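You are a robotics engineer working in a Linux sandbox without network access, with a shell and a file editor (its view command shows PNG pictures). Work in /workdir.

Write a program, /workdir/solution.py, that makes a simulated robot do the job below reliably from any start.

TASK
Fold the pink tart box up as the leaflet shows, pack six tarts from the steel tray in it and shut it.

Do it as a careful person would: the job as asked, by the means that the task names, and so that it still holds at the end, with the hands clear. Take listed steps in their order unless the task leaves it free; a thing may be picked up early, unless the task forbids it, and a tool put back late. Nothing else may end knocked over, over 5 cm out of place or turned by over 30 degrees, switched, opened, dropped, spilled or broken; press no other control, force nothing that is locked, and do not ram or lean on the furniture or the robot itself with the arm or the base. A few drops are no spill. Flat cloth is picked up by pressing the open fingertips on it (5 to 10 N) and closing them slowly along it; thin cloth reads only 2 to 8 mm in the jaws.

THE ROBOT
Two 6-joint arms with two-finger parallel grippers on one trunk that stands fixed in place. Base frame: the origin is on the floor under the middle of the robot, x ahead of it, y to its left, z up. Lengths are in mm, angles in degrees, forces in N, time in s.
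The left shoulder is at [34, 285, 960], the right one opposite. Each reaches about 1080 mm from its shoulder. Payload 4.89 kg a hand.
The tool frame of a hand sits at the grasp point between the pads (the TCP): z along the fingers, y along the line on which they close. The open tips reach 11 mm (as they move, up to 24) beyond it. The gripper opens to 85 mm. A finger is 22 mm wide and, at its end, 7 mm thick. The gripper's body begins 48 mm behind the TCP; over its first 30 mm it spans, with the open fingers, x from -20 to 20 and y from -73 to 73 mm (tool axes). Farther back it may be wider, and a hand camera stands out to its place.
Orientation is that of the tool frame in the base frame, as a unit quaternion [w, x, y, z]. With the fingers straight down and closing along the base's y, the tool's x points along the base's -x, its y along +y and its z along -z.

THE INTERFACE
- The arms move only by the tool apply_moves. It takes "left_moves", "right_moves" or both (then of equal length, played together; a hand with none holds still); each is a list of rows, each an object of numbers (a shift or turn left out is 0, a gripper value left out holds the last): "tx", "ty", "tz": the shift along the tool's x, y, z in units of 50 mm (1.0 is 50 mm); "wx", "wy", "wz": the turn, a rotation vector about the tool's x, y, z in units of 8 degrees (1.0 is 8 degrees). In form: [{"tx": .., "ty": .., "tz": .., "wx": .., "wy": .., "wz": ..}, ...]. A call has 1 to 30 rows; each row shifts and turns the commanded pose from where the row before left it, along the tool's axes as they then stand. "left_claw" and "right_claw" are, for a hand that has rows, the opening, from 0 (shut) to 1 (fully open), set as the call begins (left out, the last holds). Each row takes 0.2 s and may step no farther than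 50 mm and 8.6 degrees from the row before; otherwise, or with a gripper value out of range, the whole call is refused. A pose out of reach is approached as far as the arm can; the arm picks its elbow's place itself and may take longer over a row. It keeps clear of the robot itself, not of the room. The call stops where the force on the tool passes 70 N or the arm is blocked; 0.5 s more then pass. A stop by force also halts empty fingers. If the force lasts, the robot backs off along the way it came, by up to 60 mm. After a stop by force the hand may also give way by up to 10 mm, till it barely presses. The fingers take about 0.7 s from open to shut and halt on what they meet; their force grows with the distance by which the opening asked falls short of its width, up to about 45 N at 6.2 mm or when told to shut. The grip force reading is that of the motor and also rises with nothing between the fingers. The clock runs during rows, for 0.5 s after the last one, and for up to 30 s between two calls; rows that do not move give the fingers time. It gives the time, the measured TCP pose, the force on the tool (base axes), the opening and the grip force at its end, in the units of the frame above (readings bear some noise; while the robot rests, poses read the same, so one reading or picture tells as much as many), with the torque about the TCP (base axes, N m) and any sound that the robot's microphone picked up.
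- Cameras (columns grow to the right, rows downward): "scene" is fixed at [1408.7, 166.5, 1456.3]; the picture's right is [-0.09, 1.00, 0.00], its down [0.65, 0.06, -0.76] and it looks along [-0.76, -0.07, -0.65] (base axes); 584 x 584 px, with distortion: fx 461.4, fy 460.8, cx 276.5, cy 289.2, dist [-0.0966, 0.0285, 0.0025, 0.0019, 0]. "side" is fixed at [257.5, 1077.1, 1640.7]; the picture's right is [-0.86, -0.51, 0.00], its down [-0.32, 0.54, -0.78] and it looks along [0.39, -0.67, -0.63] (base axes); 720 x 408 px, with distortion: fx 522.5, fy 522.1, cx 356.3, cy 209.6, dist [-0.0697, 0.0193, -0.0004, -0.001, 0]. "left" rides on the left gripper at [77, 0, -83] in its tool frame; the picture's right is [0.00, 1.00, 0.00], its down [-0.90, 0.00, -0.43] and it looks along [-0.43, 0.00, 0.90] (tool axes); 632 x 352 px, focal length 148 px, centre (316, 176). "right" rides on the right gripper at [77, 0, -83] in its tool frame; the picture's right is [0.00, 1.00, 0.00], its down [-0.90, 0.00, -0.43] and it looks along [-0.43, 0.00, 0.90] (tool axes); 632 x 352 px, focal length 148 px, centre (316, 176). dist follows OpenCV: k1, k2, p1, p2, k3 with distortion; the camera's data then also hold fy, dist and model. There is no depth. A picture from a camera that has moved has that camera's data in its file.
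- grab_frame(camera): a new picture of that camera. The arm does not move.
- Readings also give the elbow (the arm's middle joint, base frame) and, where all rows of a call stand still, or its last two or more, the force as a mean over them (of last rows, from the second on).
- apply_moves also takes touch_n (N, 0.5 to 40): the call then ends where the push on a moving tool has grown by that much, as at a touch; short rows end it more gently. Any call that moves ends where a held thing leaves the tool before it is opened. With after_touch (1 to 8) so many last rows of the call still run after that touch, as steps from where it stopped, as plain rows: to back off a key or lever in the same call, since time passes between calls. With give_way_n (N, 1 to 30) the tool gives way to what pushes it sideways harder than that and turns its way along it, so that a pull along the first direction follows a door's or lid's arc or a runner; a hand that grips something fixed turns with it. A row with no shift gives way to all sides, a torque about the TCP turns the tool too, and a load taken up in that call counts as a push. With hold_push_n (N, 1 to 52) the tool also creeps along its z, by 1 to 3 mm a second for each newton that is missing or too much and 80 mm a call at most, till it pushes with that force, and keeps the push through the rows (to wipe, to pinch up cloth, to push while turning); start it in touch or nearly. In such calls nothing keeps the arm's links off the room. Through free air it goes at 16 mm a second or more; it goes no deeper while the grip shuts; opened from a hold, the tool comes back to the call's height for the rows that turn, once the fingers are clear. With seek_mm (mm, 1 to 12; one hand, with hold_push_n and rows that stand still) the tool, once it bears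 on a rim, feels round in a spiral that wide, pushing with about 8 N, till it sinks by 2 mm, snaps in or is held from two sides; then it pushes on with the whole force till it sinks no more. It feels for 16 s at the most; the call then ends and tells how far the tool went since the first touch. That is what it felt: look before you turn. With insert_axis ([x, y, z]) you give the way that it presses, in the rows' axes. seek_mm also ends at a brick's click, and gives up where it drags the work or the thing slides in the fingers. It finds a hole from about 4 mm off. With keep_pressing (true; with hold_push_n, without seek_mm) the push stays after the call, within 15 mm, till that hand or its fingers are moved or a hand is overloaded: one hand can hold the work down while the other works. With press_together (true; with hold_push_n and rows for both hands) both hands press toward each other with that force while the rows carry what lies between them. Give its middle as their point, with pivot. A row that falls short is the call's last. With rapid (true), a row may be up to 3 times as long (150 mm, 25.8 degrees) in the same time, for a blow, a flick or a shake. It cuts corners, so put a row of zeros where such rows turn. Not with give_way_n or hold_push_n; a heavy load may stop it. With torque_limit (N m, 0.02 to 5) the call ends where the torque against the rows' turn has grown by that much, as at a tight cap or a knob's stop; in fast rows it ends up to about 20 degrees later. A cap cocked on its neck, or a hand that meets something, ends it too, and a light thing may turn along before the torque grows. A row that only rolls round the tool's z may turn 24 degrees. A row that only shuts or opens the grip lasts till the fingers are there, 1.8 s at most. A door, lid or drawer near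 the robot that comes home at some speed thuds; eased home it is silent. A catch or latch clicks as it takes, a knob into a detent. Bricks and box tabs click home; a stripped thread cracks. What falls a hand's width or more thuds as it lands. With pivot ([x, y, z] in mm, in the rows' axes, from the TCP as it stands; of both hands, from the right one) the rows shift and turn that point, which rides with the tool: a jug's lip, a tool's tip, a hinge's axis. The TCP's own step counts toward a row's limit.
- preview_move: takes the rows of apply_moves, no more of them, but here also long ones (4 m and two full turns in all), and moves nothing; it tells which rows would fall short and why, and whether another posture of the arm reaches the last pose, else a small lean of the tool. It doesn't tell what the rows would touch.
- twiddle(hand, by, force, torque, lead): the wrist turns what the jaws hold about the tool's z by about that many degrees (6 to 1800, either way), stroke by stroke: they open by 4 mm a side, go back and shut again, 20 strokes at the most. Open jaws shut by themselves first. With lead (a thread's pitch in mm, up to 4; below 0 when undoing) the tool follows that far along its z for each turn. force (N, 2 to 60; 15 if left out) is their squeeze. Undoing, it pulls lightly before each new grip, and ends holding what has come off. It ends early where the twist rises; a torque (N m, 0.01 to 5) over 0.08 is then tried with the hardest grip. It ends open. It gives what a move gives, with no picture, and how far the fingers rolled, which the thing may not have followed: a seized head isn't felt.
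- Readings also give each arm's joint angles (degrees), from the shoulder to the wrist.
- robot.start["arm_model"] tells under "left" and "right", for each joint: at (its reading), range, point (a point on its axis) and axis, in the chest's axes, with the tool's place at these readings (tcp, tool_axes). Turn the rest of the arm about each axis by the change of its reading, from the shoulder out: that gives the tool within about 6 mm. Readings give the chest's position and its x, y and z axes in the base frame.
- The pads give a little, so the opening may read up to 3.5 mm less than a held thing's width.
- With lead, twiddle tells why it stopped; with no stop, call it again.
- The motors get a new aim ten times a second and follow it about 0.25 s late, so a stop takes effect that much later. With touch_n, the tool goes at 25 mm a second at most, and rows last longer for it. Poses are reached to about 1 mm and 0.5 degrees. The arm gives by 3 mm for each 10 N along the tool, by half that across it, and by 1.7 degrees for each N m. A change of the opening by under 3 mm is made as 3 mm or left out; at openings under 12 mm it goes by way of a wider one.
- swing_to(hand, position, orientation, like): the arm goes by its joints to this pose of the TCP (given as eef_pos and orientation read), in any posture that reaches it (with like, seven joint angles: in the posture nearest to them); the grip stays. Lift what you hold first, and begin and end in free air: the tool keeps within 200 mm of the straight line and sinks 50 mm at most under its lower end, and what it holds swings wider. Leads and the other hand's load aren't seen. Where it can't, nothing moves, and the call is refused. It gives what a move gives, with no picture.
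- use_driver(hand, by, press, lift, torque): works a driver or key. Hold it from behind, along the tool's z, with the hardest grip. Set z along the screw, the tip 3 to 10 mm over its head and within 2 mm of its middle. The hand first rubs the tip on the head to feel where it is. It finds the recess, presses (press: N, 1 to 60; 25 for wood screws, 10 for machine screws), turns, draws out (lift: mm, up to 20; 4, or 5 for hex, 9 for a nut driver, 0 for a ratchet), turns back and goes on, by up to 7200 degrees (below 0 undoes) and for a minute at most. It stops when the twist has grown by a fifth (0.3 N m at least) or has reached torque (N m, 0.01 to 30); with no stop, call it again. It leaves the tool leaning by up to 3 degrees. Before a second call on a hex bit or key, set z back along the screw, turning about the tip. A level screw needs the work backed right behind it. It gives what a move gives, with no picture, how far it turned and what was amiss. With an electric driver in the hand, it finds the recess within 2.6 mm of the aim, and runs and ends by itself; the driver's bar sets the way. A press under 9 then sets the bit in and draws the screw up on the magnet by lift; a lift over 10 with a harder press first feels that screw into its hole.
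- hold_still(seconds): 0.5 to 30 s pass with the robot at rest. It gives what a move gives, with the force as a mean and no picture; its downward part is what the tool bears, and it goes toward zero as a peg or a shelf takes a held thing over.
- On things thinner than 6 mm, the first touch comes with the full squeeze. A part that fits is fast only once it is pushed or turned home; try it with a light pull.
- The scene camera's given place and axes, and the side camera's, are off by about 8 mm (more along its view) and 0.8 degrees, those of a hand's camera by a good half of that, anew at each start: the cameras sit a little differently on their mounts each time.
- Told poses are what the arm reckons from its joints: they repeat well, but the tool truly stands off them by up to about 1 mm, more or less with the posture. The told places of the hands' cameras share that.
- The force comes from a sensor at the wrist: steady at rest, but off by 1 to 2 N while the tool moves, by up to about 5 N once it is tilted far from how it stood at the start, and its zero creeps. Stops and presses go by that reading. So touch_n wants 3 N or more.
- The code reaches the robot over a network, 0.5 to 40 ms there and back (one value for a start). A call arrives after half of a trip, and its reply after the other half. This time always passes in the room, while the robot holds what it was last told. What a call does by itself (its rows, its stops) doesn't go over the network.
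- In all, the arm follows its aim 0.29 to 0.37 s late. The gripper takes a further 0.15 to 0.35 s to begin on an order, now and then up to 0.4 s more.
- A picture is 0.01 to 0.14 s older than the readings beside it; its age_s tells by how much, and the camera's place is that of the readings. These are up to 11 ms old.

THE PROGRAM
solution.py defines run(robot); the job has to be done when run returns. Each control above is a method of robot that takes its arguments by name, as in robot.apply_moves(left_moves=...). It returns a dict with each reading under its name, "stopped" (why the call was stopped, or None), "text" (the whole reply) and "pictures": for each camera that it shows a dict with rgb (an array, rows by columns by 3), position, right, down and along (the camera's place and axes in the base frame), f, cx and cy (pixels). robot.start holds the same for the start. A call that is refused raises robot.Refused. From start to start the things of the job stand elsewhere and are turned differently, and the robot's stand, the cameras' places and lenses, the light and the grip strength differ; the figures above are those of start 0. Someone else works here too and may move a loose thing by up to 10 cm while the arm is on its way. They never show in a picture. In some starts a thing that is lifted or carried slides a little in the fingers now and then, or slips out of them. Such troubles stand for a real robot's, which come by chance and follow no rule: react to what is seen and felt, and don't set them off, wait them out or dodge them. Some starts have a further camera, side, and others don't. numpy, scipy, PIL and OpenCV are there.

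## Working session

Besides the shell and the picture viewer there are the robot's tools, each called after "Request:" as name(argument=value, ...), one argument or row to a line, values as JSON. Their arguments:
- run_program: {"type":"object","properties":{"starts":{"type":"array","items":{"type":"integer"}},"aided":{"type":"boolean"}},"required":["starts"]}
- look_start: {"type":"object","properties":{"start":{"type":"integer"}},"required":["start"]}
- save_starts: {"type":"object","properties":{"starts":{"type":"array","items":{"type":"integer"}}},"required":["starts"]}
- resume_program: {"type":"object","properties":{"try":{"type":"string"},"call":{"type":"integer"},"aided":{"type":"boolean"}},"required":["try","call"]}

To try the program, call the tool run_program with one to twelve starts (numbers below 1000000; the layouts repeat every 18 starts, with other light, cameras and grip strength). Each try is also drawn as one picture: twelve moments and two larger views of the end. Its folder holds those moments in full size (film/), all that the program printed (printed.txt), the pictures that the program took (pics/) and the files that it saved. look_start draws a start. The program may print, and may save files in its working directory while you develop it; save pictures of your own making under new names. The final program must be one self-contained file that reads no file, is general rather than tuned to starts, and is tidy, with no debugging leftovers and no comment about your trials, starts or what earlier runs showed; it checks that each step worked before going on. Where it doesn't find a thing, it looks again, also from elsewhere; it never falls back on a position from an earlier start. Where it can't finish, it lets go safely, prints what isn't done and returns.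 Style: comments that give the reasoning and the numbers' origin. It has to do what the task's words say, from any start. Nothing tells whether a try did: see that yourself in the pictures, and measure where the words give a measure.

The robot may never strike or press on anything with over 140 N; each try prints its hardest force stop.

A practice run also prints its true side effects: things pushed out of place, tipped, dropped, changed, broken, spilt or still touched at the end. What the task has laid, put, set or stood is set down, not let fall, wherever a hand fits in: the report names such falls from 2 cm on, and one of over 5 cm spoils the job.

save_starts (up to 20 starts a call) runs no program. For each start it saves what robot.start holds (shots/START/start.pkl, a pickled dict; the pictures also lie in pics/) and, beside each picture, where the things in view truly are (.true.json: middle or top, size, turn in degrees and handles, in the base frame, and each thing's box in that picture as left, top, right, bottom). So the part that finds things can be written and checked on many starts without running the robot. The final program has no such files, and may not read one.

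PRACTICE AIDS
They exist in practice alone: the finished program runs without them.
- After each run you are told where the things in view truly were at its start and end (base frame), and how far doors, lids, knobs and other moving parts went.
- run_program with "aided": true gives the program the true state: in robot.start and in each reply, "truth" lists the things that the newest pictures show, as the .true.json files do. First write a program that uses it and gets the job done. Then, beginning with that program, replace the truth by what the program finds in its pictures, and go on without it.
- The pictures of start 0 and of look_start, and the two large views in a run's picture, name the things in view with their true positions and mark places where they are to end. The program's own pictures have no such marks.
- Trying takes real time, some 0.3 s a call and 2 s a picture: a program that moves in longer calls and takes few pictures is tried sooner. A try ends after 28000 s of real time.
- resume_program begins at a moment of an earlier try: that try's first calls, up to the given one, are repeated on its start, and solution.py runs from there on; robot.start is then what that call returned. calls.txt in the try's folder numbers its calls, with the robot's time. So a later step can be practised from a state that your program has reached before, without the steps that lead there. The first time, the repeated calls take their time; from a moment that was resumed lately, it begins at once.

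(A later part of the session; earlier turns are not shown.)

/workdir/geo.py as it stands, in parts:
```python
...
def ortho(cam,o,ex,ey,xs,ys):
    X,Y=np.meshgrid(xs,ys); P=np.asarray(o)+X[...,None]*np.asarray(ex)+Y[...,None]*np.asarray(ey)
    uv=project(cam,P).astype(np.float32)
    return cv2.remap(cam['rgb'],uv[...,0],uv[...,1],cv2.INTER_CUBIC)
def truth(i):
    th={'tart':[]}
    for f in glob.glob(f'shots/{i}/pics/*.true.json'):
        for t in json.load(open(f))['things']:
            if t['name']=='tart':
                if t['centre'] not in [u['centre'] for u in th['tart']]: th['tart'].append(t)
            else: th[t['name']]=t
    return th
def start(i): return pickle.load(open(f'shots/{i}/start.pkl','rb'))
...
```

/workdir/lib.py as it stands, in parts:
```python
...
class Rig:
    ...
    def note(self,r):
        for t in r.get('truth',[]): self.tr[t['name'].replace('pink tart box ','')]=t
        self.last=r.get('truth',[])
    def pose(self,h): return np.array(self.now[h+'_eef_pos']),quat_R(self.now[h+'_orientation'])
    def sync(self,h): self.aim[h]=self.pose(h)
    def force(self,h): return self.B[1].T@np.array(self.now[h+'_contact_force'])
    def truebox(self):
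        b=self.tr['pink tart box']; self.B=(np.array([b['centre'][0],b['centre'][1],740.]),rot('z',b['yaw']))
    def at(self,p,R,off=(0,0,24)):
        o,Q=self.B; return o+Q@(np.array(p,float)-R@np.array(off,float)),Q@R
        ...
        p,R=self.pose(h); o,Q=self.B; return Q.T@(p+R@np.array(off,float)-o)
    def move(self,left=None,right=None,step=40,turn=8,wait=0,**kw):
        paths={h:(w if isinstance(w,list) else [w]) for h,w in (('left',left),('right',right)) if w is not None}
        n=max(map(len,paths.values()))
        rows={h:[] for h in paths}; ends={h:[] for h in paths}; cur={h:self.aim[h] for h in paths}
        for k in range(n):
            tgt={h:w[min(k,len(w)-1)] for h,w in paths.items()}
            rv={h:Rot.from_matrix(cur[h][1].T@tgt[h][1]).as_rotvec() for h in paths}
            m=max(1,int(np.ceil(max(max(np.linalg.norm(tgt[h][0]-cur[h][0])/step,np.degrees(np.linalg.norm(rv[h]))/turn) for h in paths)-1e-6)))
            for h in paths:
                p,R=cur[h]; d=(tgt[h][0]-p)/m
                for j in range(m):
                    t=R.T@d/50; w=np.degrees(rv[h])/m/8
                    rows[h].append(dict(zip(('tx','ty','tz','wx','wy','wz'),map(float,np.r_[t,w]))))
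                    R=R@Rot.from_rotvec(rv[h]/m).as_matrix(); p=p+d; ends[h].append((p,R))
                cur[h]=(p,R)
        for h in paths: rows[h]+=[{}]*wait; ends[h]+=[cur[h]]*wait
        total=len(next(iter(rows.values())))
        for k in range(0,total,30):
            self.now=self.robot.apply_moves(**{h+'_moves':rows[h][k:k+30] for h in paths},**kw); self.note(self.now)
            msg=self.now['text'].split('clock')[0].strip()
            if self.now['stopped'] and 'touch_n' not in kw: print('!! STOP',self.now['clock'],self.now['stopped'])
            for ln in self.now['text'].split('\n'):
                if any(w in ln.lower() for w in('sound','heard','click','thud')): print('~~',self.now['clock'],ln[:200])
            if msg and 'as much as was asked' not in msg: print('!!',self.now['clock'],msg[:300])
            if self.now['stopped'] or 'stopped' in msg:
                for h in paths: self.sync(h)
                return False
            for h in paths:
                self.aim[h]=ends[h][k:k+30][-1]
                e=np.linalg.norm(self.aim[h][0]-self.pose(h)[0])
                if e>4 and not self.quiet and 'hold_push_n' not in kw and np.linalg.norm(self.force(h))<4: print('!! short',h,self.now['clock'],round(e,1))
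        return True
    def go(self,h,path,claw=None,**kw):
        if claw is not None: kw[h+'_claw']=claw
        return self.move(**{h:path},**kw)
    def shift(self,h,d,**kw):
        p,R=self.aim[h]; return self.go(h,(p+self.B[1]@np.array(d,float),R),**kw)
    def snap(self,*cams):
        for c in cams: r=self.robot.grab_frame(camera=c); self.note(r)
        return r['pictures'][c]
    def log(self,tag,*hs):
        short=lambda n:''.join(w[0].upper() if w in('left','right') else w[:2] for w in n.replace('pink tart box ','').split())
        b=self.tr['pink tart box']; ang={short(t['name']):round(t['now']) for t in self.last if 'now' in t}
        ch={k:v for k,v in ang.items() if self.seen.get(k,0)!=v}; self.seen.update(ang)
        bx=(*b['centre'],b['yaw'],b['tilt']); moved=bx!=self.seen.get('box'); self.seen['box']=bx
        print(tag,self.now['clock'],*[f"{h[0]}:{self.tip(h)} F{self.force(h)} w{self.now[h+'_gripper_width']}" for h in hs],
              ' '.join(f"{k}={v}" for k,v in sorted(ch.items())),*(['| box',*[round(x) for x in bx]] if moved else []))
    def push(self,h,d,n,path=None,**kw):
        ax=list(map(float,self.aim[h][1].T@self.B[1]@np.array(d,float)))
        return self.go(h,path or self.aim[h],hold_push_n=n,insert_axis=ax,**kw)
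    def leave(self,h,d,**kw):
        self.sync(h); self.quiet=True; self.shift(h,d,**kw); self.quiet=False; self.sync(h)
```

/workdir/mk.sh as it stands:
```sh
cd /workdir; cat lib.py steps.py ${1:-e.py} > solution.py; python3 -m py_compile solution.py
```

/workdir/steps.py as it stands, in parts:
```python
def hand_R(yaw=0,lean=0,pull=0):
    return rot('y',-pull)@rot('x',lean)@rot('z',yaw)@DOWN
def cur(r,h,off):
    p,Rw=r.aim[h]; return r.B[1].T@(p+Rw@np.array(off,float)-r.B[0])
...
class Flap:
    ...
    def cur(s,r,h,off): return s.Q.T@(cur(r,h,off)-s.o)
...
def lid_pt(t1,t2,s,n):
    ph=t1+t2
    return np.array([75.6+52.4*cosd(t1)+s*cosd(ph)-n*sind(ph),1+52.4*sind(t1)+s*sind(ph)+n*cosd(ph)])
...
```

```bash
cd /workdir
python3 - <<'EOF'
s=open('lib.py').read()
a=s.index("    def move(self"); b=s.index("    def go(self")
new='''    def move(self,left=None,right=None,step=40,turn=8,wait=0,**kw):
        paths={h:(w if isinstance(w,list) else [w]) for h,w in (('left',left),('right',right)) if w is not None}
        n=max(map(len,paths.values()))
        ends={h:[] for h in paths}; cur={h:self.aim[h] for h in paths}
        for k in range(n):
            tgt={h:w[min(k,len(w)-1)] for h,w in paths.items()}
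            rv={h:Rot.from_matrix(cur[h][1].T@tgt[h][1]).as_rotvec() for h in paths}
            m=max(1,int(np.ceil(max(max(np.linalg.norm(tgt[h][0]-cur[h][0])/step,np.degrees(np.linalg.norm(rv[h]))/turn) for h in paths)-1e-6)))
            for h in paths:
                p,R=cur[h]
                ends[h]+=[(p+(tgt[h][0]-p)*j/m,R@Rot.from_rotvec(rv[h]*j/m).as_matrix()) for j in range(1,m+1)]
                cur[h]=tgt[h]
        for h in paths: ends[h]+=[cur[h]]*wait
        def rows(a,seq):
            out=[]
            for b in seq:
                t=a[1].T@(b[0]-a[0])/50; w=np.degrees(Rot.from_matrix(a[1].T@b[1]).as_rotvec())/8
                out.append(dict(zip(('tx','ty','tz','wx','wy','wz'),map(float,np.r_[t,w].round(7))))); a=b
            return out
        for k in range(0,len(ends[h]),30):
            self.now=self.robot.apply_moves(**{h+'_moves':rows(self.aim[h],ends[h][k:k+30]) for h in paths},**kw); self.note(self.now)
            msg=self.now['text'].split('clock')[0].strip()
            for ln in self.now['text'].split('\\n'):
                if any(w in ln.lower() for w in('sound','heard','click','thud')): print('~~',self.now['clock'],ln[:200])
            if msg and 'as much as was asked' not in msg: print('!!',self.now['clock'],msg[:300])
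            if self.now['stopped'] and 'touch_n' not in kw: print('!! STOP',self.now['clock'],self.now['stopped'][:80])
            if self.now['stopped'] or 'stopped' in msg:
                for h in paths: self.sync(h)
                if 'held thing' in (self.now['stopped'] or ''):
                    row=int(self.now['stopped'].split('row ')[1].split()[0])
                    return self.move(**{h:ends[h][k+row-1:] for h in paths},step=step,turn=turn,**kw)
                return False
            for h in paths:
                self.aim[h]=ends[h][k:k+30][-1]
                e=np.linalg.norm(self.aim[h][0]-self.pose(h)[0])
                if e>4 and not self.quiet and 'hold_push_n' not in kw and np.linalg.norm(self.force(h))<4: print('!! short',h,self.now['clock'],round(e,1)); self.sync(h)
        return True
'''
open('lib.py','w').write(s[:a]+new+s[b:])
EOF
grep -n " 324.5 s" runs/034_start5/calls.txt; cat > e.py <<'EOF'
def run(robot):
    r=Rig(robot); r.truebox(); h='right'
    r.go(h,r.at([0,-250,150],hand_R(0)),claw=62/85); r.snap(h)
    tarts=[np.array(t['centre']) for t in r.last if t['name']=='tart' and t['centre'][1]<0]
    for c,(x,y),w in zip(tarts,[(0,-26),(-56,-26)],(41,38)):
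        R=hand_R(45 if x*y<=0 else -45); off=(0,0,22)
        T=lambda z:(np.array([c[0],c[1],z+22.]),r.B[1]@R)
        S=lambda z:r.at([x,y,z],R,off)
        r.go(h,[T(815)],claw=62/85); r.go(h,[T(770),T(750)],step=20)
        r.go(h,[T(750)]*4,claw=w/85); r.log('got',h); print(r.now['right_gripper_force'])
        for k in range(4): q=robot.hold_still(seconds=.5); print(q['right_gripper_force'],q['right_gripper_width'])
        r.go(h,[T(770),T(812),S(72),S(30)],step=30); r.go(h,S(8.5),step=8); r.log('down',h); print(r.now['right_gripper_force'])
        r.go(h,[S(8.5)]*3+[S(35),S(80)],claw=52/85,step=25); r.log('up',h); r.truebox()
    r.go('right',[r.at([-56,-26,130],hand_R(-45)),r.at([0,-150,150],hand_R(0))]); r.snap('side'); r.log('end')
EOF
sh mk.sh
```

```text
160:160 324.5 s apply_moves
```

Request:
resume_program(
  try="034_start5",
  call=160,
  aided=true,
)

```text
start 5: the program ran to its end; ended at 366 s after 25 calls; force stops 0; side effects: jam tart4 broken; picture: runs/035_start5/film.png
truly, at the start (base frame, mm): pink tart box middle [710.0, 94.0, 741.0], turned -4.0 degrees; tart middle [726.0, -172.0, 754.0], turned -43.0 degrees; pink tart box inside top [710.0, 96.0, 742.0], turned -4.0 degrees; tart middle [807.0, -250.0, 754.0], turned 26.0 degrees; tart middle [649.0, -254.0, 754.0], turned -66.0 degrees; tart middle [804.0, -170.0, 754.0], turned 3.0 degrees; tart middle [647.0, -174.0, 754.0], turned -89.0 degrees; tart middle [728.0, -252.0, 754.0], turned -20.0 degrees; pink tart box left back ear middle [590.0, 204.0, 741.0], turned to 0.0 degrees (shut 90.0, open 0.0); pink tart box left side middle [583.0, 103.0, 741.0], turned to 0.0 degrees (shut 90.0, open 0.0); pink tart box back wall middle [717.0, 196.0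, 741.0], turned to -0.0 degrees (shut 90.0, open 0.0); pink tart box left lid wing middle [607.0, 305.0, 741.0], turned to 0.0 degrees (shut 90.0, open 0.0); pink tart box lid middle [724.0, 293.0, 741.0], turned to 0.0 degrees (shut 90.0, open 0.0); pink tart box left front ear middle [576.0, 1.0, 741.0], turned to -0.0 degrees (shut 90.0, open 0.0); pink tart box front wall middle [703.0, -8.0, 741.0], turned to -0.0 degrees (shut 90.0, open 0.0); pink tart box lid flap middle [730.0, 386.0, 741.0], turned to 0.0 degrees (shut 90.0, open 0.0)
truly, at the end (base frame, mm): pink tart box middle [671.0, 132.0, 741.0], turned -5.0 degrees; tart middle [728.0, 157.0, 753.0], turned -42.0 degrees; pink tart box inside top [671.0, 133.0, 742.0], turned -5.0 degrees; tart middle [671.0, 161.0, 753.0], turned 27.0 degrees; tart middle [616.0, 166.0, 753.0], turned -65.0 degrees; tart middle [723.0, 102.0, 753.0], turned 4.0 degrees; tart middle [669.0, 107.0, 753.0], turned -87.0 degrees; tart middle [612.0, 113.0, 753.0], turned -19.0 degrees; pink tart box wall top middle [665.0, 59.0, 794.0], turned to 84.7 degrees (shut 90.0, open 0.0); pink tart box front wall middle [665.0, 56.0, 768.0], turned to 89.5 degrees (shut 90.0, open 0.0); pink tart box inner wall middle [665.0, 62.0, 768.0], turned to 94.5 degrees (shut 90.0, open 0.0); pink tart box right front ear middle [737.0, 53.0, 768.0], turned to 89.6 degrees (shut 90.0, open 0.0); pink tart box lid flap middle [691.0, 381.0, 846.0], turned to 69.9 degrees (shut 90.0, open 0.0); pink tart box left side middle [570.0, 140.0, 768.0], turned to 89.3 degrees (shut 90.0, open 0.0); pink tart box right side middle [772.0, 123.0, 768.0], turned to 89.0 degrees (shut 90.0, open 0.0); pink tart box left lid wing middle [589.0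, 321.0, 814.0], turned to 89.6 degrees (shut 90.0, open 0.0)
truly, parts that move: pink tart box left back ear turns from 90 (shut) to 0 (open) degrees: 0 at the start, 0 to 89.7 on the way, 89.6 at the end; pink tart box left side turns from 90 (shut) to 0 (open) degrees: 0 at the start, 0 to 89.4 on the way, 89.3 at the end; pink tart box back wall turns from 90 (shut) to 0 (open) degrees: -0 at the start, -0.1 to 25.9 on the way, 25.7 at the end; pink tart box left lid wing turns from 90 (shut) to 0 (open) degrees: 0 at the start, 0 to 91 on the way, 89.6 at the end; pink tart box lid turns from 90 (shut) to 0 (open) degrees: 0 at the start, -0.7 to 3.4 on the way, -0.7 at the end; pink tart box left front ear turns from 90 (shut) to 0 (open) degrees: -0 at the start, -0 to -0 on the way, -0 at the end; pink tart box front wall turns from 90 (shut) to 0 (open) degrees: -0 at the start, -0 to 90 on the way, 89.5 at the end; pink tart box lid flap turns from 90 (shut) to 0 (open) degrees: 0 at the start, 0 to 135.8 on the way, 69.9 at the end
got 332.4 r:[   2.9 -309.5    7.6] F[0.2 0.7 1.4] w42.5 Lliwi=90 Rfrea=90 frwa=90 inwa=94 li=-1 lifl=70 wato=85 | box 671 134 741 -5 0
2.2
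2.8 42.5
2.2 42.5
2.4 41.9
2.7 41.9
down 341.4 r:[  0.4 -25.3   7. ] F[0.2 0.1 0.1] w41.9 Lbaea=90 Lsi=89 Rbaea=88 Rsi=89
2.8
up 343.9 r:[  0.5 -26.4  77.7] F[-0.4  0.2  0. ] w52.4  | box 672 133 741 -5 0
!! STOP 350.8 stopped in row 4 (right hand): the held thing left the tool; the commanded pose 
got 351.7 r:[  89.  -378.1    7.9] F[0.3 0.1 0.4] w39.1 Rliwi=91
2.1
2.0 39.1
2.0 39.1
2.3 39.1
2.3 39.1
down 361.3 r:[-56.5 -25.4   6. ] F[0.4 0.4 0.3] w39.1 bawa=26
2.2
up 363.7 r:[-56.1 -25.   77.8] F[0.2 0.6 0.6] w51.5  | box 671 132 741 -5 0
end 366.0
```

```bash
cd /workdir; tail -2 runs/035_start5/calls.txt; cat >> steps.py <<'EOF'
def shut(r,s1=70):
    h='left'; R=hand_R(0,-45); off=(0,-7,24); Rr=hand_R(0,40)
    def K(ph,s=118,n=-1):
        t1=np.interp(ph,[0,60,100,150,180],[0,60,88,89,90]); return r.at([0,*lid_pt(t1,ph-t1,s,n)],R,off)
    T=lambda y,z:r.at([0,y,z],Rr,(0,7,24))
    r.move(left=[r.at([0,330,200],R,off),r.at([0,300,80],R,off),K(16)],right=[T(-110,90),T(-90,35),T(-78,35)],left_claw=0,right_claw=0); r.log('behind',h,'right')
    r.go(h,[K(a) for a in range(25,101,10)],step=15); r.log('k100',h,'right')
    r.go(h,[K(a,s) for a,s in ((105,118),(115,110),(125,98),(135,86),(145,76),(155,s1))],step=10); r.log('k155',h,'right'); r.snap('side'); r.log('')
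    r.go('right',[T(-100,45),T(-100,84),T(-80,86)],step=15); r.log('at',h,'right')
    for p in ((-72,83),(-65,79),(-59,77)):
        r.go('right',T(*p),step=4); r.log('tuck',h,'right')
    r.snap('side','right'); r.log('')
    r.move(left=K(161,s1),right=T(-61,66),step=4); r.log('k161',h,'right')
    r.move(left=K(166,s1),right=T(-63,66),step=4); r.log('k166',h,'right')
    r.go('right',[T(-85,70),T(-120,100)],step=10); r.log('away',h,'right'); r.snap('side','right'); r.log('')
    r.go(h,K(178,s1),step=3,touch_n=25); r.log('k178',h)
    r.push(h,[0,0,-1],12,wait=3); r.log('press',h); r.snap('side')
    r.leave(h,[0,0,110],step=10); r.snap('side');r.log('off',h); r.now=r.robot.hold_still(seconds=20); r.snap('side','left'); r.log('later',h)
EOF
cat > e.py <<'EOF'
def run(robot):
    r=Rig(robot); r.snap('side'); r.truebox(); r.log('st','left','right')
    shut(r)
EOF
sh mk.sh
```

```text
184 366.0 s apply_moves
185 366.0 s grab_frame
```

Request:
resume_program(
  try="035_start5",
  call=185,
  aided=true,
)

```text
start 5: the program ran to its end; ended at 414 s after 24 calls; force stops 0; side effects: jam tart4 broken; picture: runs/036_start5/film.png
truly, at the start (base frame, mm): pink tart box middle [710.0, 94.0, 741.0], turned -4.0 degrees; tart middle [726.0, -172.0, 754.0], turned -43.0 degrees; pink tart box inside top [710.0, 96.0, 742.0], turned -4.0 degrees; tart middle [807.0, -250.0, 754.0], turned 26.0 degrees; tart middle [649.0, -254.0, 754.0], turned -66.0 degrees; tart middle [804.0, -170.0, 754.0], turned 3.0 degrees; tart middle [647.0, -174.0, 754.0], turned -89.0 degrees; tart middle [728.0, -252.0, 754.0], turned -20.0 degrees; pink tart box left back ear middle [590.0, 204.0, 741.0], turned to 0.0 degrees (shut 90.0, open 0.0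); pink tart box left side middle [583.0, 103.0, 741.0], turned to 0.0 degrees (shut 90.0, open 0.0); pink tart box back wall middle [717.0, 196.0, 741.0], turned to -0.0 degrees (shut 90.0, open 0.0); pink tart box left lid wing middle [607.0, 305.0, 741.0], turned to 0.0 degrees (shut 90.0, open 0.0); pink tart box lid middle [724.0, 293.0, 741.0], turned to 0.0 degrees (shut 90.0, open 0.0); pink tart box left front ear middle [576.0, 1.0, 741.0], turned to -0.0 degrees (shut 90.0, open 0.0); pink tart box front wall middle [703.0, -8.0, 741.0], turned to -0.0 degrees (shut 90.0, open 0.0); pink tart box lid flap middle [730.0, 386.0, 741.0], turned to 0.0 degrees (shut 90.0, open 0.0)
truly, at the end (base frame, mm): pink tart box middle [671.0, 131.0, 741.0], turned -5.0 degrees; pink tart box wall top middle [665.0, 58.0, 794.0], turned to 84.7 degrees (shut 90.0, open 0.0); pink tart box front wall middle [665.0, 55.0, 768.0], turned to 89.5 degrees (shut 90.0, open 0.0); pink tart box inner wall middle [666.0, 61.0, 768.0], turned to 94.5 degrees (shut 90.0, open 0.0); pink tart box lid middle [672.0, 135.0, 791.0], turned to 92.3 degrees (shut 90.0, open 0.0); pink tart box back wall middle [678.0, 206.0, 768.0], turned to 90.3 degrees (shut 90.0, open 0.0); pink tart box right back ear middle [750.0, 197.0, 768.0], turned to 89.8 degrees (shut 90.0, open 0.0); pink tart box right lid wing middle [768.0, 124.0, 770.0], turned to 91.4 degrees (shut 90.0, open 0.0); pink tart box left lid wing middle [574.0, 140.0, 770.0], turned to 89.6 degrees (shut 90.0, open 0.0); pink tart box left side middle [570.0, 139.0, 768.0], turned to 89.4 degrees (shut 90.0, open 0.0); pink tart box right side middle [773.0, 122.0, 768.0], turned to 89.4 degrees (shut 90.0, open 0.0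); steel tray middle [727.0, -212.0, 746.0], turned -89.0 degrees; tart box leaflet middle [1027.0, 35.0, 873.0], turned -85.0 degrees
truly, parts that move: pink tart box left back ear turns from 90 (shut) to 0 (open) degrees: 0 at the start, 0 to 90 on the way, 89.8 at the end; pink tart box left side turns from 90 (shut) to 0 (open) degrees: 0 at the start, 0 to 89.4 on the way, 89.4 at the end; pink tart box back wall turns from 90 (shut) to 0 (open) degrees: -0 at the start, -0 to 90.5 on the way, 90.3 at the end; pink tart box left lid wing turns from 90 (shut) to 0 (open) degrees: 0 at the start, 0 to 89.6 on the way, 89.6 at the end; pink tart box lid turns from 90 (shut) to 0 (open) degrees: 0 at the start, -0.8 to 92.3 on the way, 92.3 at the end; pink tart box left front ear turns from 90 (shut) to 0 (open) degrees: -0 at the start, -0 to -0 on the way, -0 at the end; pink tart box front wall turns from 90 (shut) to 0 (open) degrees: -0 at the start, -0 to 89.5 on the way, 89.5 at the end; pink tart box lid flap turns from 90 (shut) to 0 (open) degrees: 0 at the start, 0 to 108 on the way, 88 at the end
st 366.0 l:[-101.3  333.9  231.1] F[ 0.  -1.2 -0.6] w23.9 r:[   0.2 -149.4  149.3] F[0.1 0.4 0.1] w51.5 Lliwi=90 Lsi=89 Rsi=89 frwa=90 inwa=94 lifl=70 wato=85 | box 671 132 741 -5 0
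behind 369.1 l:[  0.2 245.3  41.7] F[-0.3 -2.2 -0.5] w0.0 r:[ -0.8 -83.1  30.8] F[ 0.1 -0.4  0.8] w0.0 Rliwi=91 li=-1
k100 373.0 l:[  0.1  76.9 165.3] F[-1.  -1.5 -0.2] w0.0 r:[ -0.8 -83.2  30.8] F[ 0.  -0.4  0.8] w0.0 li=8
k155 376.7 l:[-0.3 18.8 79. ] F[ 0.1 -2.7  1.5] w0.0 r:[ -0.8 -83.2  30.8] F[ 0.1 -0.4  0.7] w0.0 Lbaea=90 Rbaea=90 bawa=90 li=67 | box 671 131 741 -5 0
 376.7 
at 378.8 l:[-0.4 18.9 79. ] F[-0.4 -1.6  1. ] w0.0 r:[ -1.  -85.2  81.8] F[ 0.1 -0.4  1. ] w0.0 
tuck 380.0 l:[-0.4 19.  79. ] F[-0.6 -1.7  1.1] w0.0 r:[ -0.4 -77.6  78.8] F[ 0.1 -1.   1.3] w0.0 lifl=83
tuck 381.3 l:[-0.5 18.9 78.8] F[-0.4 -1.4  0.4] w0.0 r:[ -0.4 -70.7  75.3] F[-0.3 -1.2  1.6] w0.0 li=68 lifl=97
tuck 382.4 l:[-0.4 19.  79. ] F[-0.3 -1.6  0.6] w0.0 r:[ -0.6 -65.   73.4] F[-0.2 -1.8  1.6] w0.0 bawa=89 li=70 lifl=106
 382.4 
k161 383.7 l:[-0.  17.  73.5] F[-2.8 -0.5  5. ] w0.0 r:[ -0.3 -66.7  61.6] F[ 0.2 -2.4 -0.2] w0.0 li=75 lifl=107
k166 384.7 l:[ 0.6 15.1 69. ] F[-4.5  0.6  8.6] w0.0 r:[ -0.3 -68.9  61.2] F[ 0.1 -3.6 -1.6] w0.0 li=78 lifl=108
away 387.0 l:[ 0.5 14.  65.8] F[-0.8 -1.7  1. ] w0.0 r:[  -0.7 -124.8   95.5] F[-0.6  0.4  0.4] w0.0 bawa=90 li=82 lifl=96
 387.0 
k178 388.7 l:[ 0.1 12.7 55.6] F[-3.7 -0.  11.8] w0.0 li=92 lifl=88
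press 390.2 l:[ 0.2 12.7 55.6] F[-3.7 -0.5 12.2] w0.0 
off 393.1 l:[ -0.1  11.6 161.5] F[-0.7 -2.4 -0.7] w0.0 
later 413.6 l:[ -0.   11.6 161.4] F[-0.8 -2.4 -0.7] w0.0
```

View /workdir/runs/036_start5/film.png

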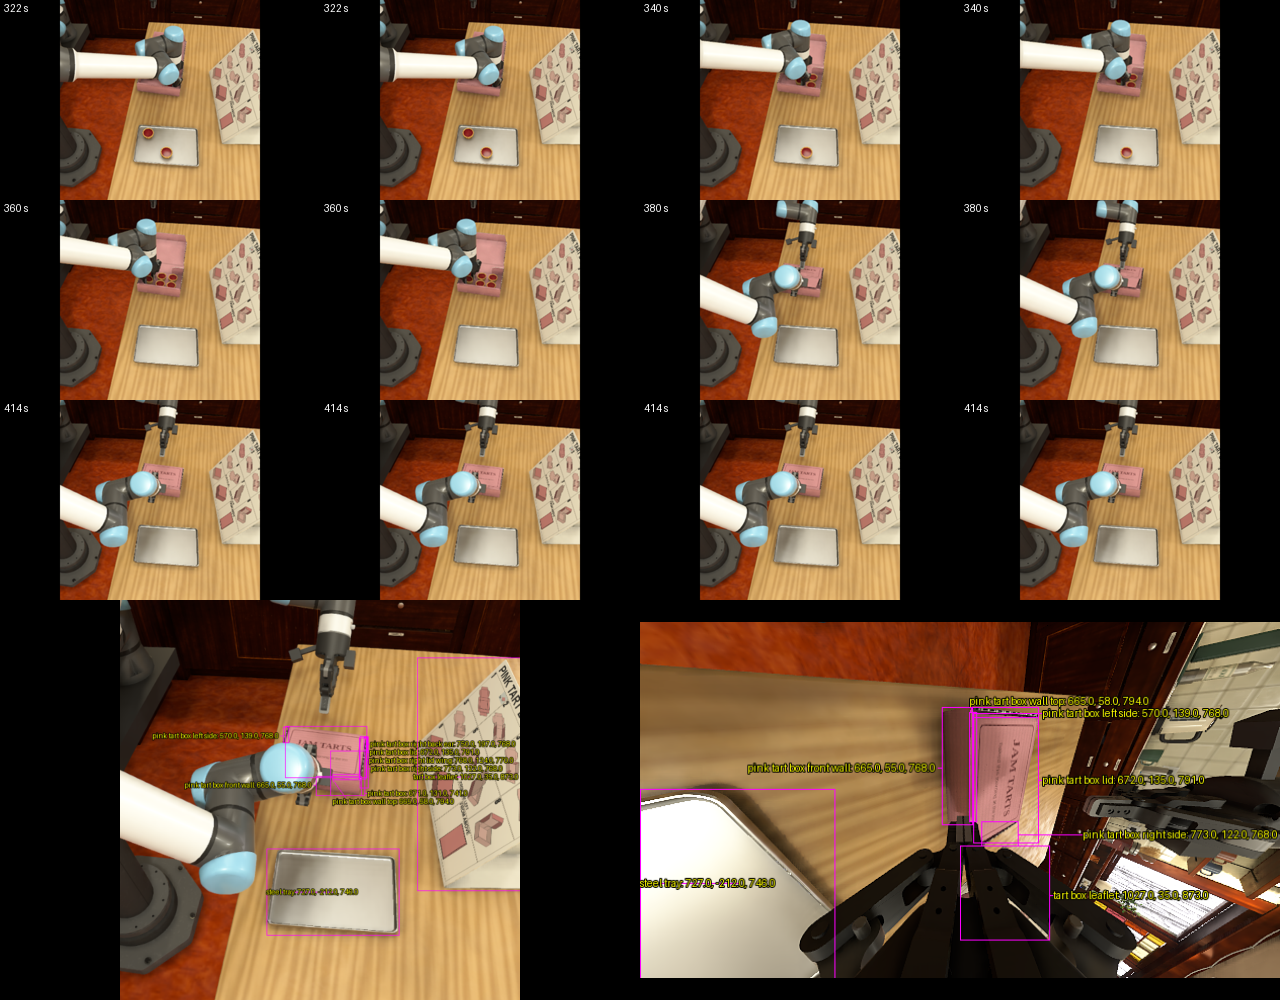

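```bash
cd /workdir; cp steps.py steps_v1.py; cp lib.py lib_v1.py; cat mont.py
```

```text
import geo,numpy as np,cv2,sys
ims=[]
for i in range(18):
    s=geo.start(i); T=geo.truth(i); b=T['pink tart box']; y=np.radians(b['yaw'])
    ex=np.array([np.cos(y),np.sin(y),0]); ey=np.array([-np.sin(y),np.cos(y),0]); o=[*b['centre'][:2],740]
    cam=s['pictures'][sys.argv[1]]
    im=geo.ortho(cam,o,-ey,-ex,np.arange(-450,550,2.5),np.arange(-320,320,2.5))[...,::-1].copy()
    for x in (-154,154): cv2.line(im,(0,int((320-x)/2.5)),(400,int((320-x)/2.5)),(255,255,0),1)
    cv2.putText(im,str(i),(5,20),0,.7,(0,255,0),2); ims.append(im)
ims+=[ims[0]*0]*2
cv2.imwrite('v/a.png',np.vstack([np.hstack(ims[k:k+4]) for k in range(0,20,4)]))
```

Request:
save_starts(
  starts=[18,19,20,21,22,23,24,25,26,27,28,29,30,31,32,33,34,35],
)

```text
shots/18: start.pkl, pics/000_scene.true.json, pics/000_right.true.json, pics/000_left.true.json, pics/000_side.true.json
shots/19: start.pkl, pics/000_scene.true.json, pics/000_right.true.json, pics/000_left.true.json, pics/000_side.true.json
shots/20: start.pkl, pics/000_scene.true.json, pics/000_right.true.json, pics/000_left.true.json, pics/000_side.true.json
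shots/21: start.pkl, pics/000_scene.true.json, pics/000_right.true.json, pics/000_left.true.json, pics/000_side.true.json
shots/22: start.pkl, pics/000_scene.true.json, pics/000_right.true.json, pics/000_left.true.json, pics/000_side.true.json
shots/23: start.pkl, pics/000_scene.true.json, pics/000_right.true.json, pics/000_left.true.json, pics/000_side.true.json
shots/24: start.pkl, pics/000_scene.true.json, pics/000_right.true.json, pics/000_left.true.json, pics/000_side.true.json
shots/25: start.pkl, pics/000_scene.true.json, pics/000_right.true.json, pics/000_left.true.json, pics/000_side.true.json
shots/26: start.pkl, pics/000_scene.true.json, pics/000_right.true.json, pics/000_left.true.json, pics/000_side.true.json
shots/27: start.pkl, pics/000_scene.true.json, pics/000_right.true.json, pics/000_left.true.json, pics/000_side.true.json
shots/28: start.pkl, pics/000_scene.true.json, pics/000_right.true.json, pics/000_left.true.json, pics/000_side.true.json
shots/29: start.pkl, pics/000_scene.true.json, pics/000_right.true.json, pics/000_left.true.json, pics/000_side.true.json
shots/30: start.pkl, pics/000_scene.true.json, pics/000_right.true.json, pics/000_left.true.json, pics/000_side.true.json
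shots/31: start.pkl, pics/000_scene.true.json, pics/000_right.true.json, pics/000_left.true.json, pics/000_side.true.json
shots/32: start.pkl, pics/000_scene.true.json, pics/000_right.true.json, pics/000_left.true.json, pics/000_side.true.json
shots/33: start.pkl, pics/000_scene.true.json, pics/000_right.true.json, pics/000_left.true.json, pics/000_side.true.json
shots/34: start.pkl, pics/000_scene.true.json, pics/000_right.true.json, pics/000_left.true.json, pics/000_side.true.json
shots/35: start.pkl, pics/000_scene.true.json, pics/000_right.true.json, pics/000_left.true.json, pics/000_side.true.json
```

```bash
cd /workdir; cat > t2.py <<'EOF'
import geo,numpy as np,cv2,sys
cam=sys.argv[1]; ims=[]
for i in range(int(sys.argv[2]),int(sys.argv[2])+12):
    im=geo.start(i)['pictures'][cam]['rgb'][...,::-1].copy(); im=cv2.resize(im,None,fx=.75,fy=.75,interpolation=cv2.INTER_AREA); cv2.putText(im,str(i),(5,20),0,.7,(0,255,0),2); ims.append(im)
n=3 if cam!='scene' else 4
cv2.imwrite('v/a.png',np.vstack([np.hstack(ims[k:k+n]) for k in range(0,12,n)]))
EOF
python3 t2.py left 0
```

```text
(no output)
```

View /workdir/v/a.png

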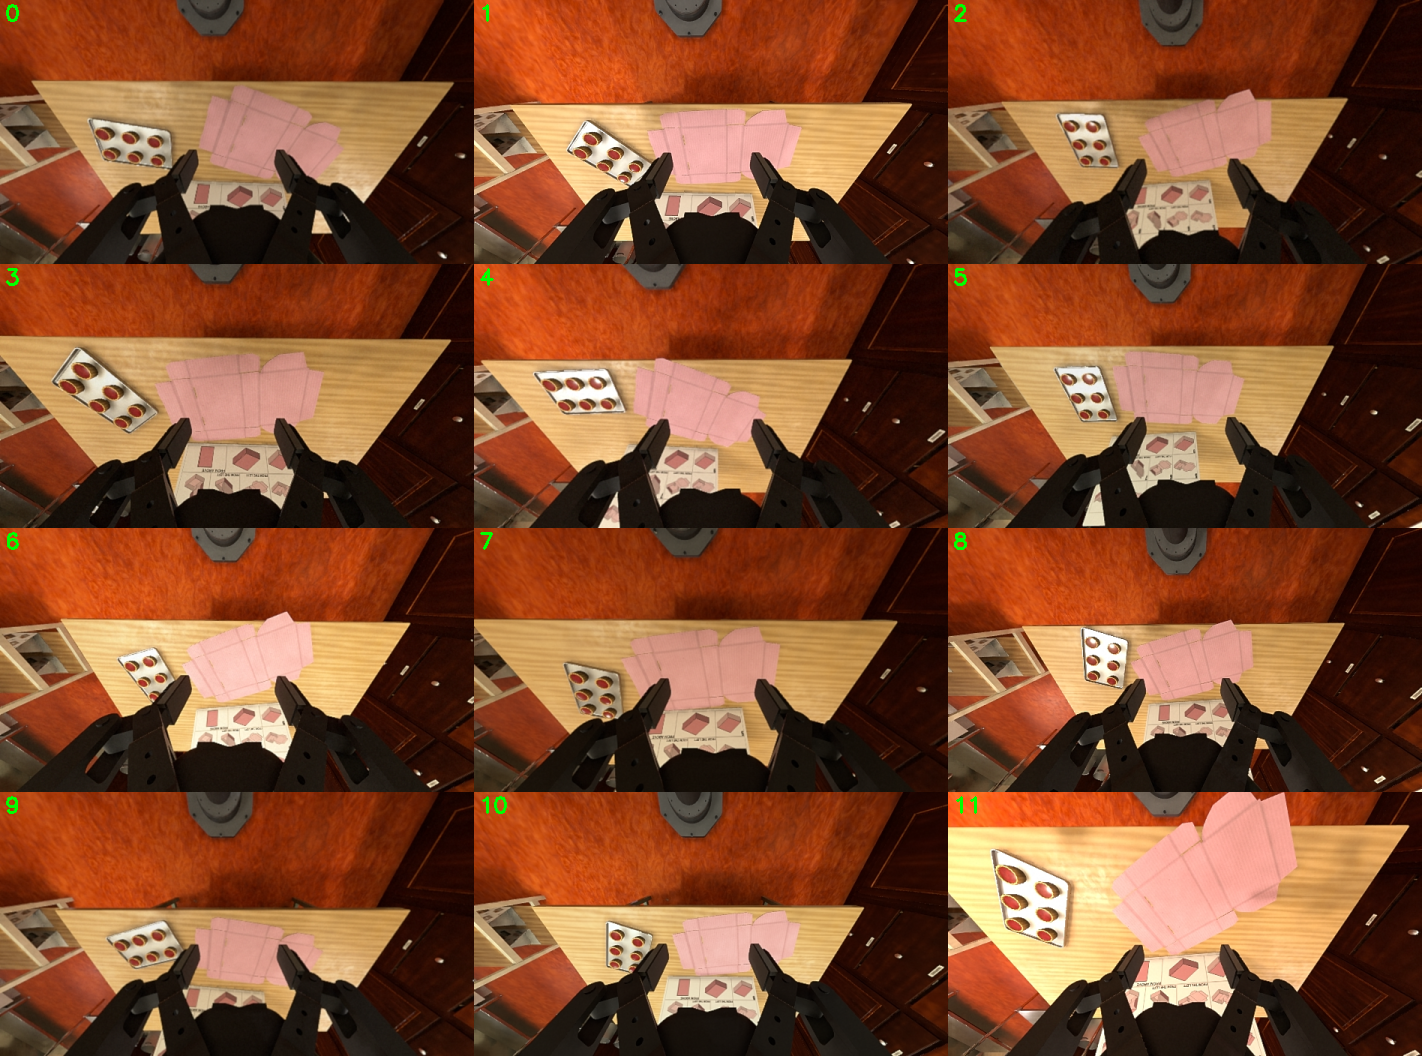

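```bash
cd /workdir; cat > t3.py <<'EOF'
import geo,numpy as np,cv2
np.set_printoptions(precision=2,suppress=True,linewidth=200)
for cam in ('left','right','scene'):
  rows=[]
  for i in range(36):
    s=geo.start(i); T=geo.truth(i); b=T['pink tart box']; y=np.radians(b['yaw'])
    ex=np.array([np.cos(y),np.sin(y),0]); ey=np.array([-np.sin(y),np.cos(y),0]); o=[*b['centre'][:2],740]
    c=s['pictures'][cam]
    def col(xs,ys):
        p=geo.ortho(c,o,ex,ey,xs,ys).reshape(-1,3).astype(float); p=p[p[:,0]>90]
        return np.median(p,0) if len(p)>20 else np.full(3,np.nan)
    pk=col(np.arange(-80,80,4.),np.arange(-120,200,4.)); wd=col(np.arange(-100,0,4.),np.arange(370,420,4.))
    f=lambda p:[p[0],np.log(p[0]/p[1]),np.log(p[2]/p[1])]
    rows.append(f(pk)+f(wd))
  rows=np.array(rows); print(cam); print('min',np.nanmin(rows,0)); print('med',np.nanmedian(rows,0)); print('max',np.nanmax(rows,0))
  if cam=='left': print(rows[:18])
for i in (0,1,18,19): print(i,geo.truth(i)['pink tart box']['centre'],{k:(v['f'],v['cx'],v['cy']) for k,v in geo.start(i)['pictures'].items()}, geo.start(i)['pictures']['left'].keys())
EOF
python3 t3.py
```

```text
left
min [199.     0.04  -0.12 112.     0.    -1.82]
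med [238.     0.33  -0.07 219.     0.26  -0.54]
max [255.     0.4    0.   254.     1.14  -0.38]
[[202.     0.36  -0.07 203.     0.23  -0.41]
 [246.     0.33  -0.03 231.     0.26  -0.51]
 [210.     0.38  -0.1  175.     0.32  -0.65]
 [218.     0.35  -0.09 194.     0.28  -0.59]
 [234.     0.34  -0.05 222.     0.26  -0.5 ]
 [215.     0.33  -0.07 200.     0.25  -0.55]
 [253.     0.24  -0.06 226.     0.28  -0.59]
 [219.     0.35  -0.12 194.     0.29  -0.62]
 [235.     0.37  -0.08 194.5    0.29  -0.61]
 [222.     0.35  -0.09 225.     0.22  -0.38]
 [241.     0.26  -0.06 222.     0.23  -0.54]
 [254.     0.34  -0.08 137.     1.14  -1.7 ]
 [248.     0.33  -0.08 222.     0.29  -0.57]
 [227.     0.38  -0.09 213.     0.29  -0.56]
 [233.     0.36  -0.08 218.     0.26  -0.5 ]
 [246.     0.31  -0.09 210.     0.31  -0.64]
 [210.     0.37  -0.06 209.     0.27  -0.47]
 [254.     0.27  -0.08 250.     0.26  -0.54]]
right
min [186.     0.19  -0.15 172.     0.2   -0.62]
med [231.5    0.34  -0.07 208.     0.28  -0.57]
max [255.     0.44  -0.01 254.     0.32  -0.48]
scene
min [173.     0.28  -0.2   94.     0.2   -2.2 ]
med [226.     0.36  -0.07 199.5    0.28  -0.54]
max [255.     0.4   -0.03 250.     1.37  -0.42]
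0 [727.0, 247.0, 741.0] {'scene': (461.4, 276.5, 289.2), 'right': (147.9, 316.0, 176.0), 'left': (147.9, 316.0, 176.0), 'side': (522.5, 356.3, 209.6)} dict_keys(['position', 'right', 'down', 'along', 'f', 'cx', 'cy', 'age_s', 'rgb'])
1 [757.0, 132.0, 741.0] {'scene': (562.6, 276.5, 289.2), 'right': (147.9, 316.0, 176.0), 'left': (147.9, 316.0, 176.0), 'side': (427.6, 356.3, 209.6)} dict_keys(['position', 'right', 'down', 'along', 'f', 'cx', 'cy', 'age_s', 'rgb'])
18 [727.0, 247.0, 741.0] {'scene': (738.5, 276.5, 289.2), 'right': (147.9, 316.0, 176.0), 'left': (147.9, 316.0, 176.0), 'side': (522.5, 356.3, 209.6)} dict_keys(['position', 'right', 'down', 'along', 'f', 'cx', 'cy', 'age_s', 'rgb'])
19 [757.0, 132.0, 741.0] {'scene': (738.5, 276.5, 289.2), 'right': (147.9, 316.0, 176.0), 'left': (147.9, 316.0, 176.0), 'side': (522.5, 356.3, 209.6)} dict_keys(['position', 'right', 'down', 'along', 'f', 'cx', 'cy', 'age_s', 'rgb'])
```

```bash
cd /workdir; python3 t2.py left 18; cp v/a.png v/b.png; python3 t2.py left 24
```

```text
(no output)
```

View /workdir/v/a.png

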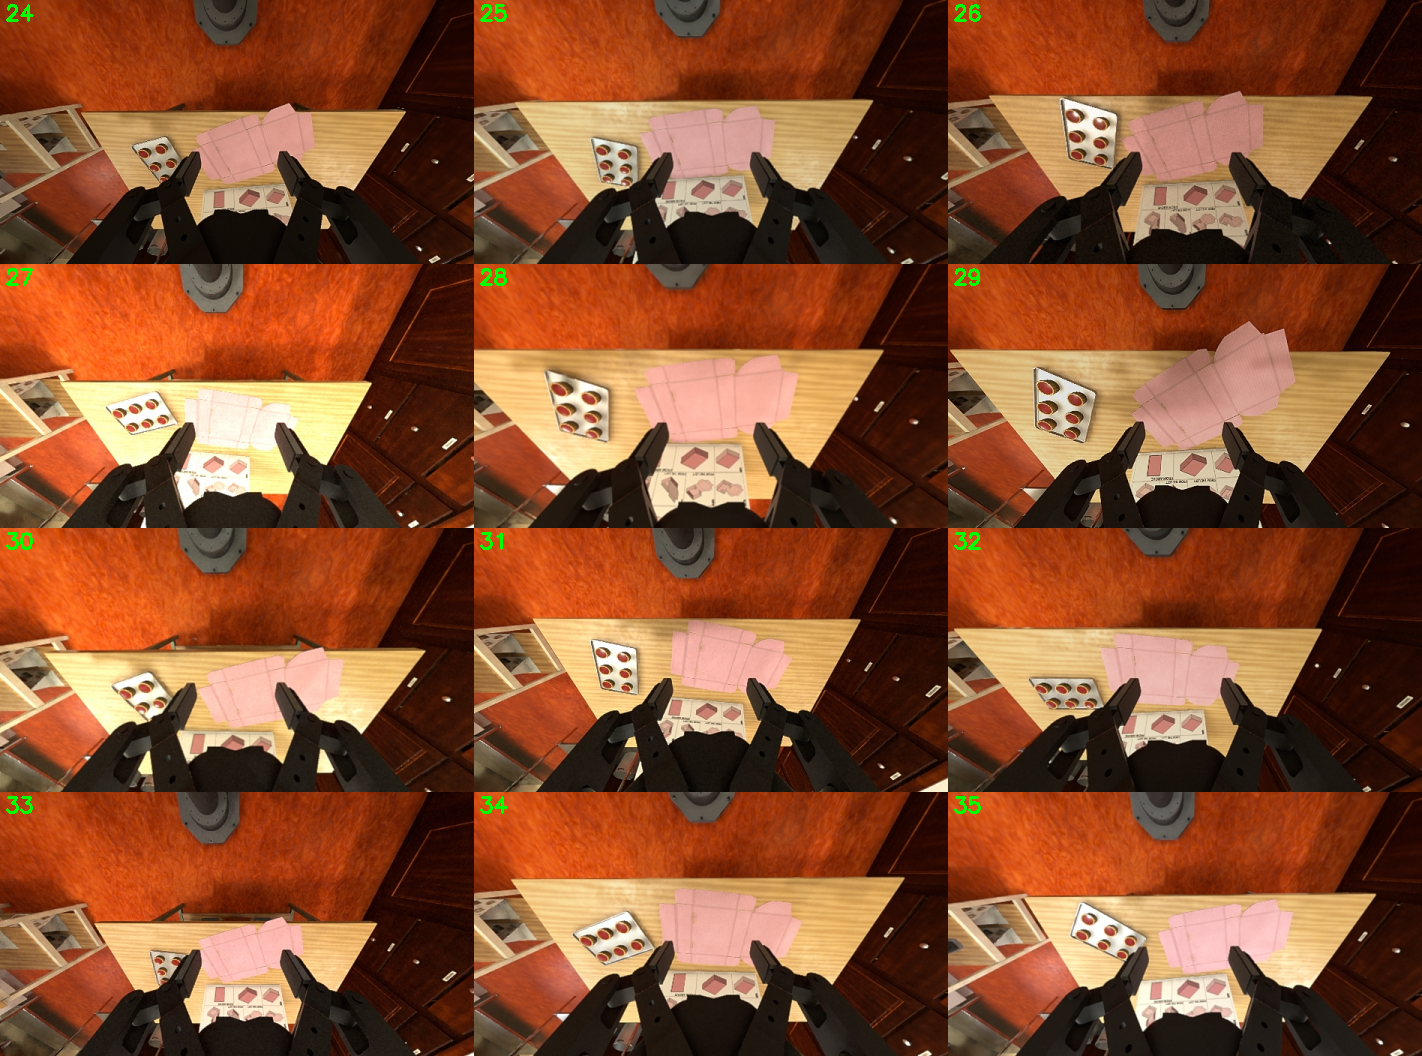

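```bash
cd /workdir; cat > e.py <<'EOF'
def run(robot):
    r=Rig(robot); r.truebox()
    def V(h,x,y,z,yaw=0,lean=0,pull=0):
        r.go(h,r.at([x,y,z],hand_R(yaw,lean,pull),(0,0,0)),claw=1,wait=1); r.snap(h)
    r.go('right',r.at([-100,-400,300],hand_R(0)))
    for v in [(0,60,170),(0,60,280),(0,0,170,70),(0,120,170,-70),(0,60,130,0,-35),(-60,-100,50),(40,-100,50),(-60,60,50),(40,60,50),(-60,240,50),(40,240,50),(-100,400,280)]: V('left',*v)
    for v in [(0,-20,170),(0,-20,280),(0,-60,170,70),(0,-40,170,-70),(0,0,130,0,35),(0,-300,170),(0,-300,90),(-40,-250,130,45)]: V('right',*v)
EOF
sh mk.sh
```

```text
(no output)
```

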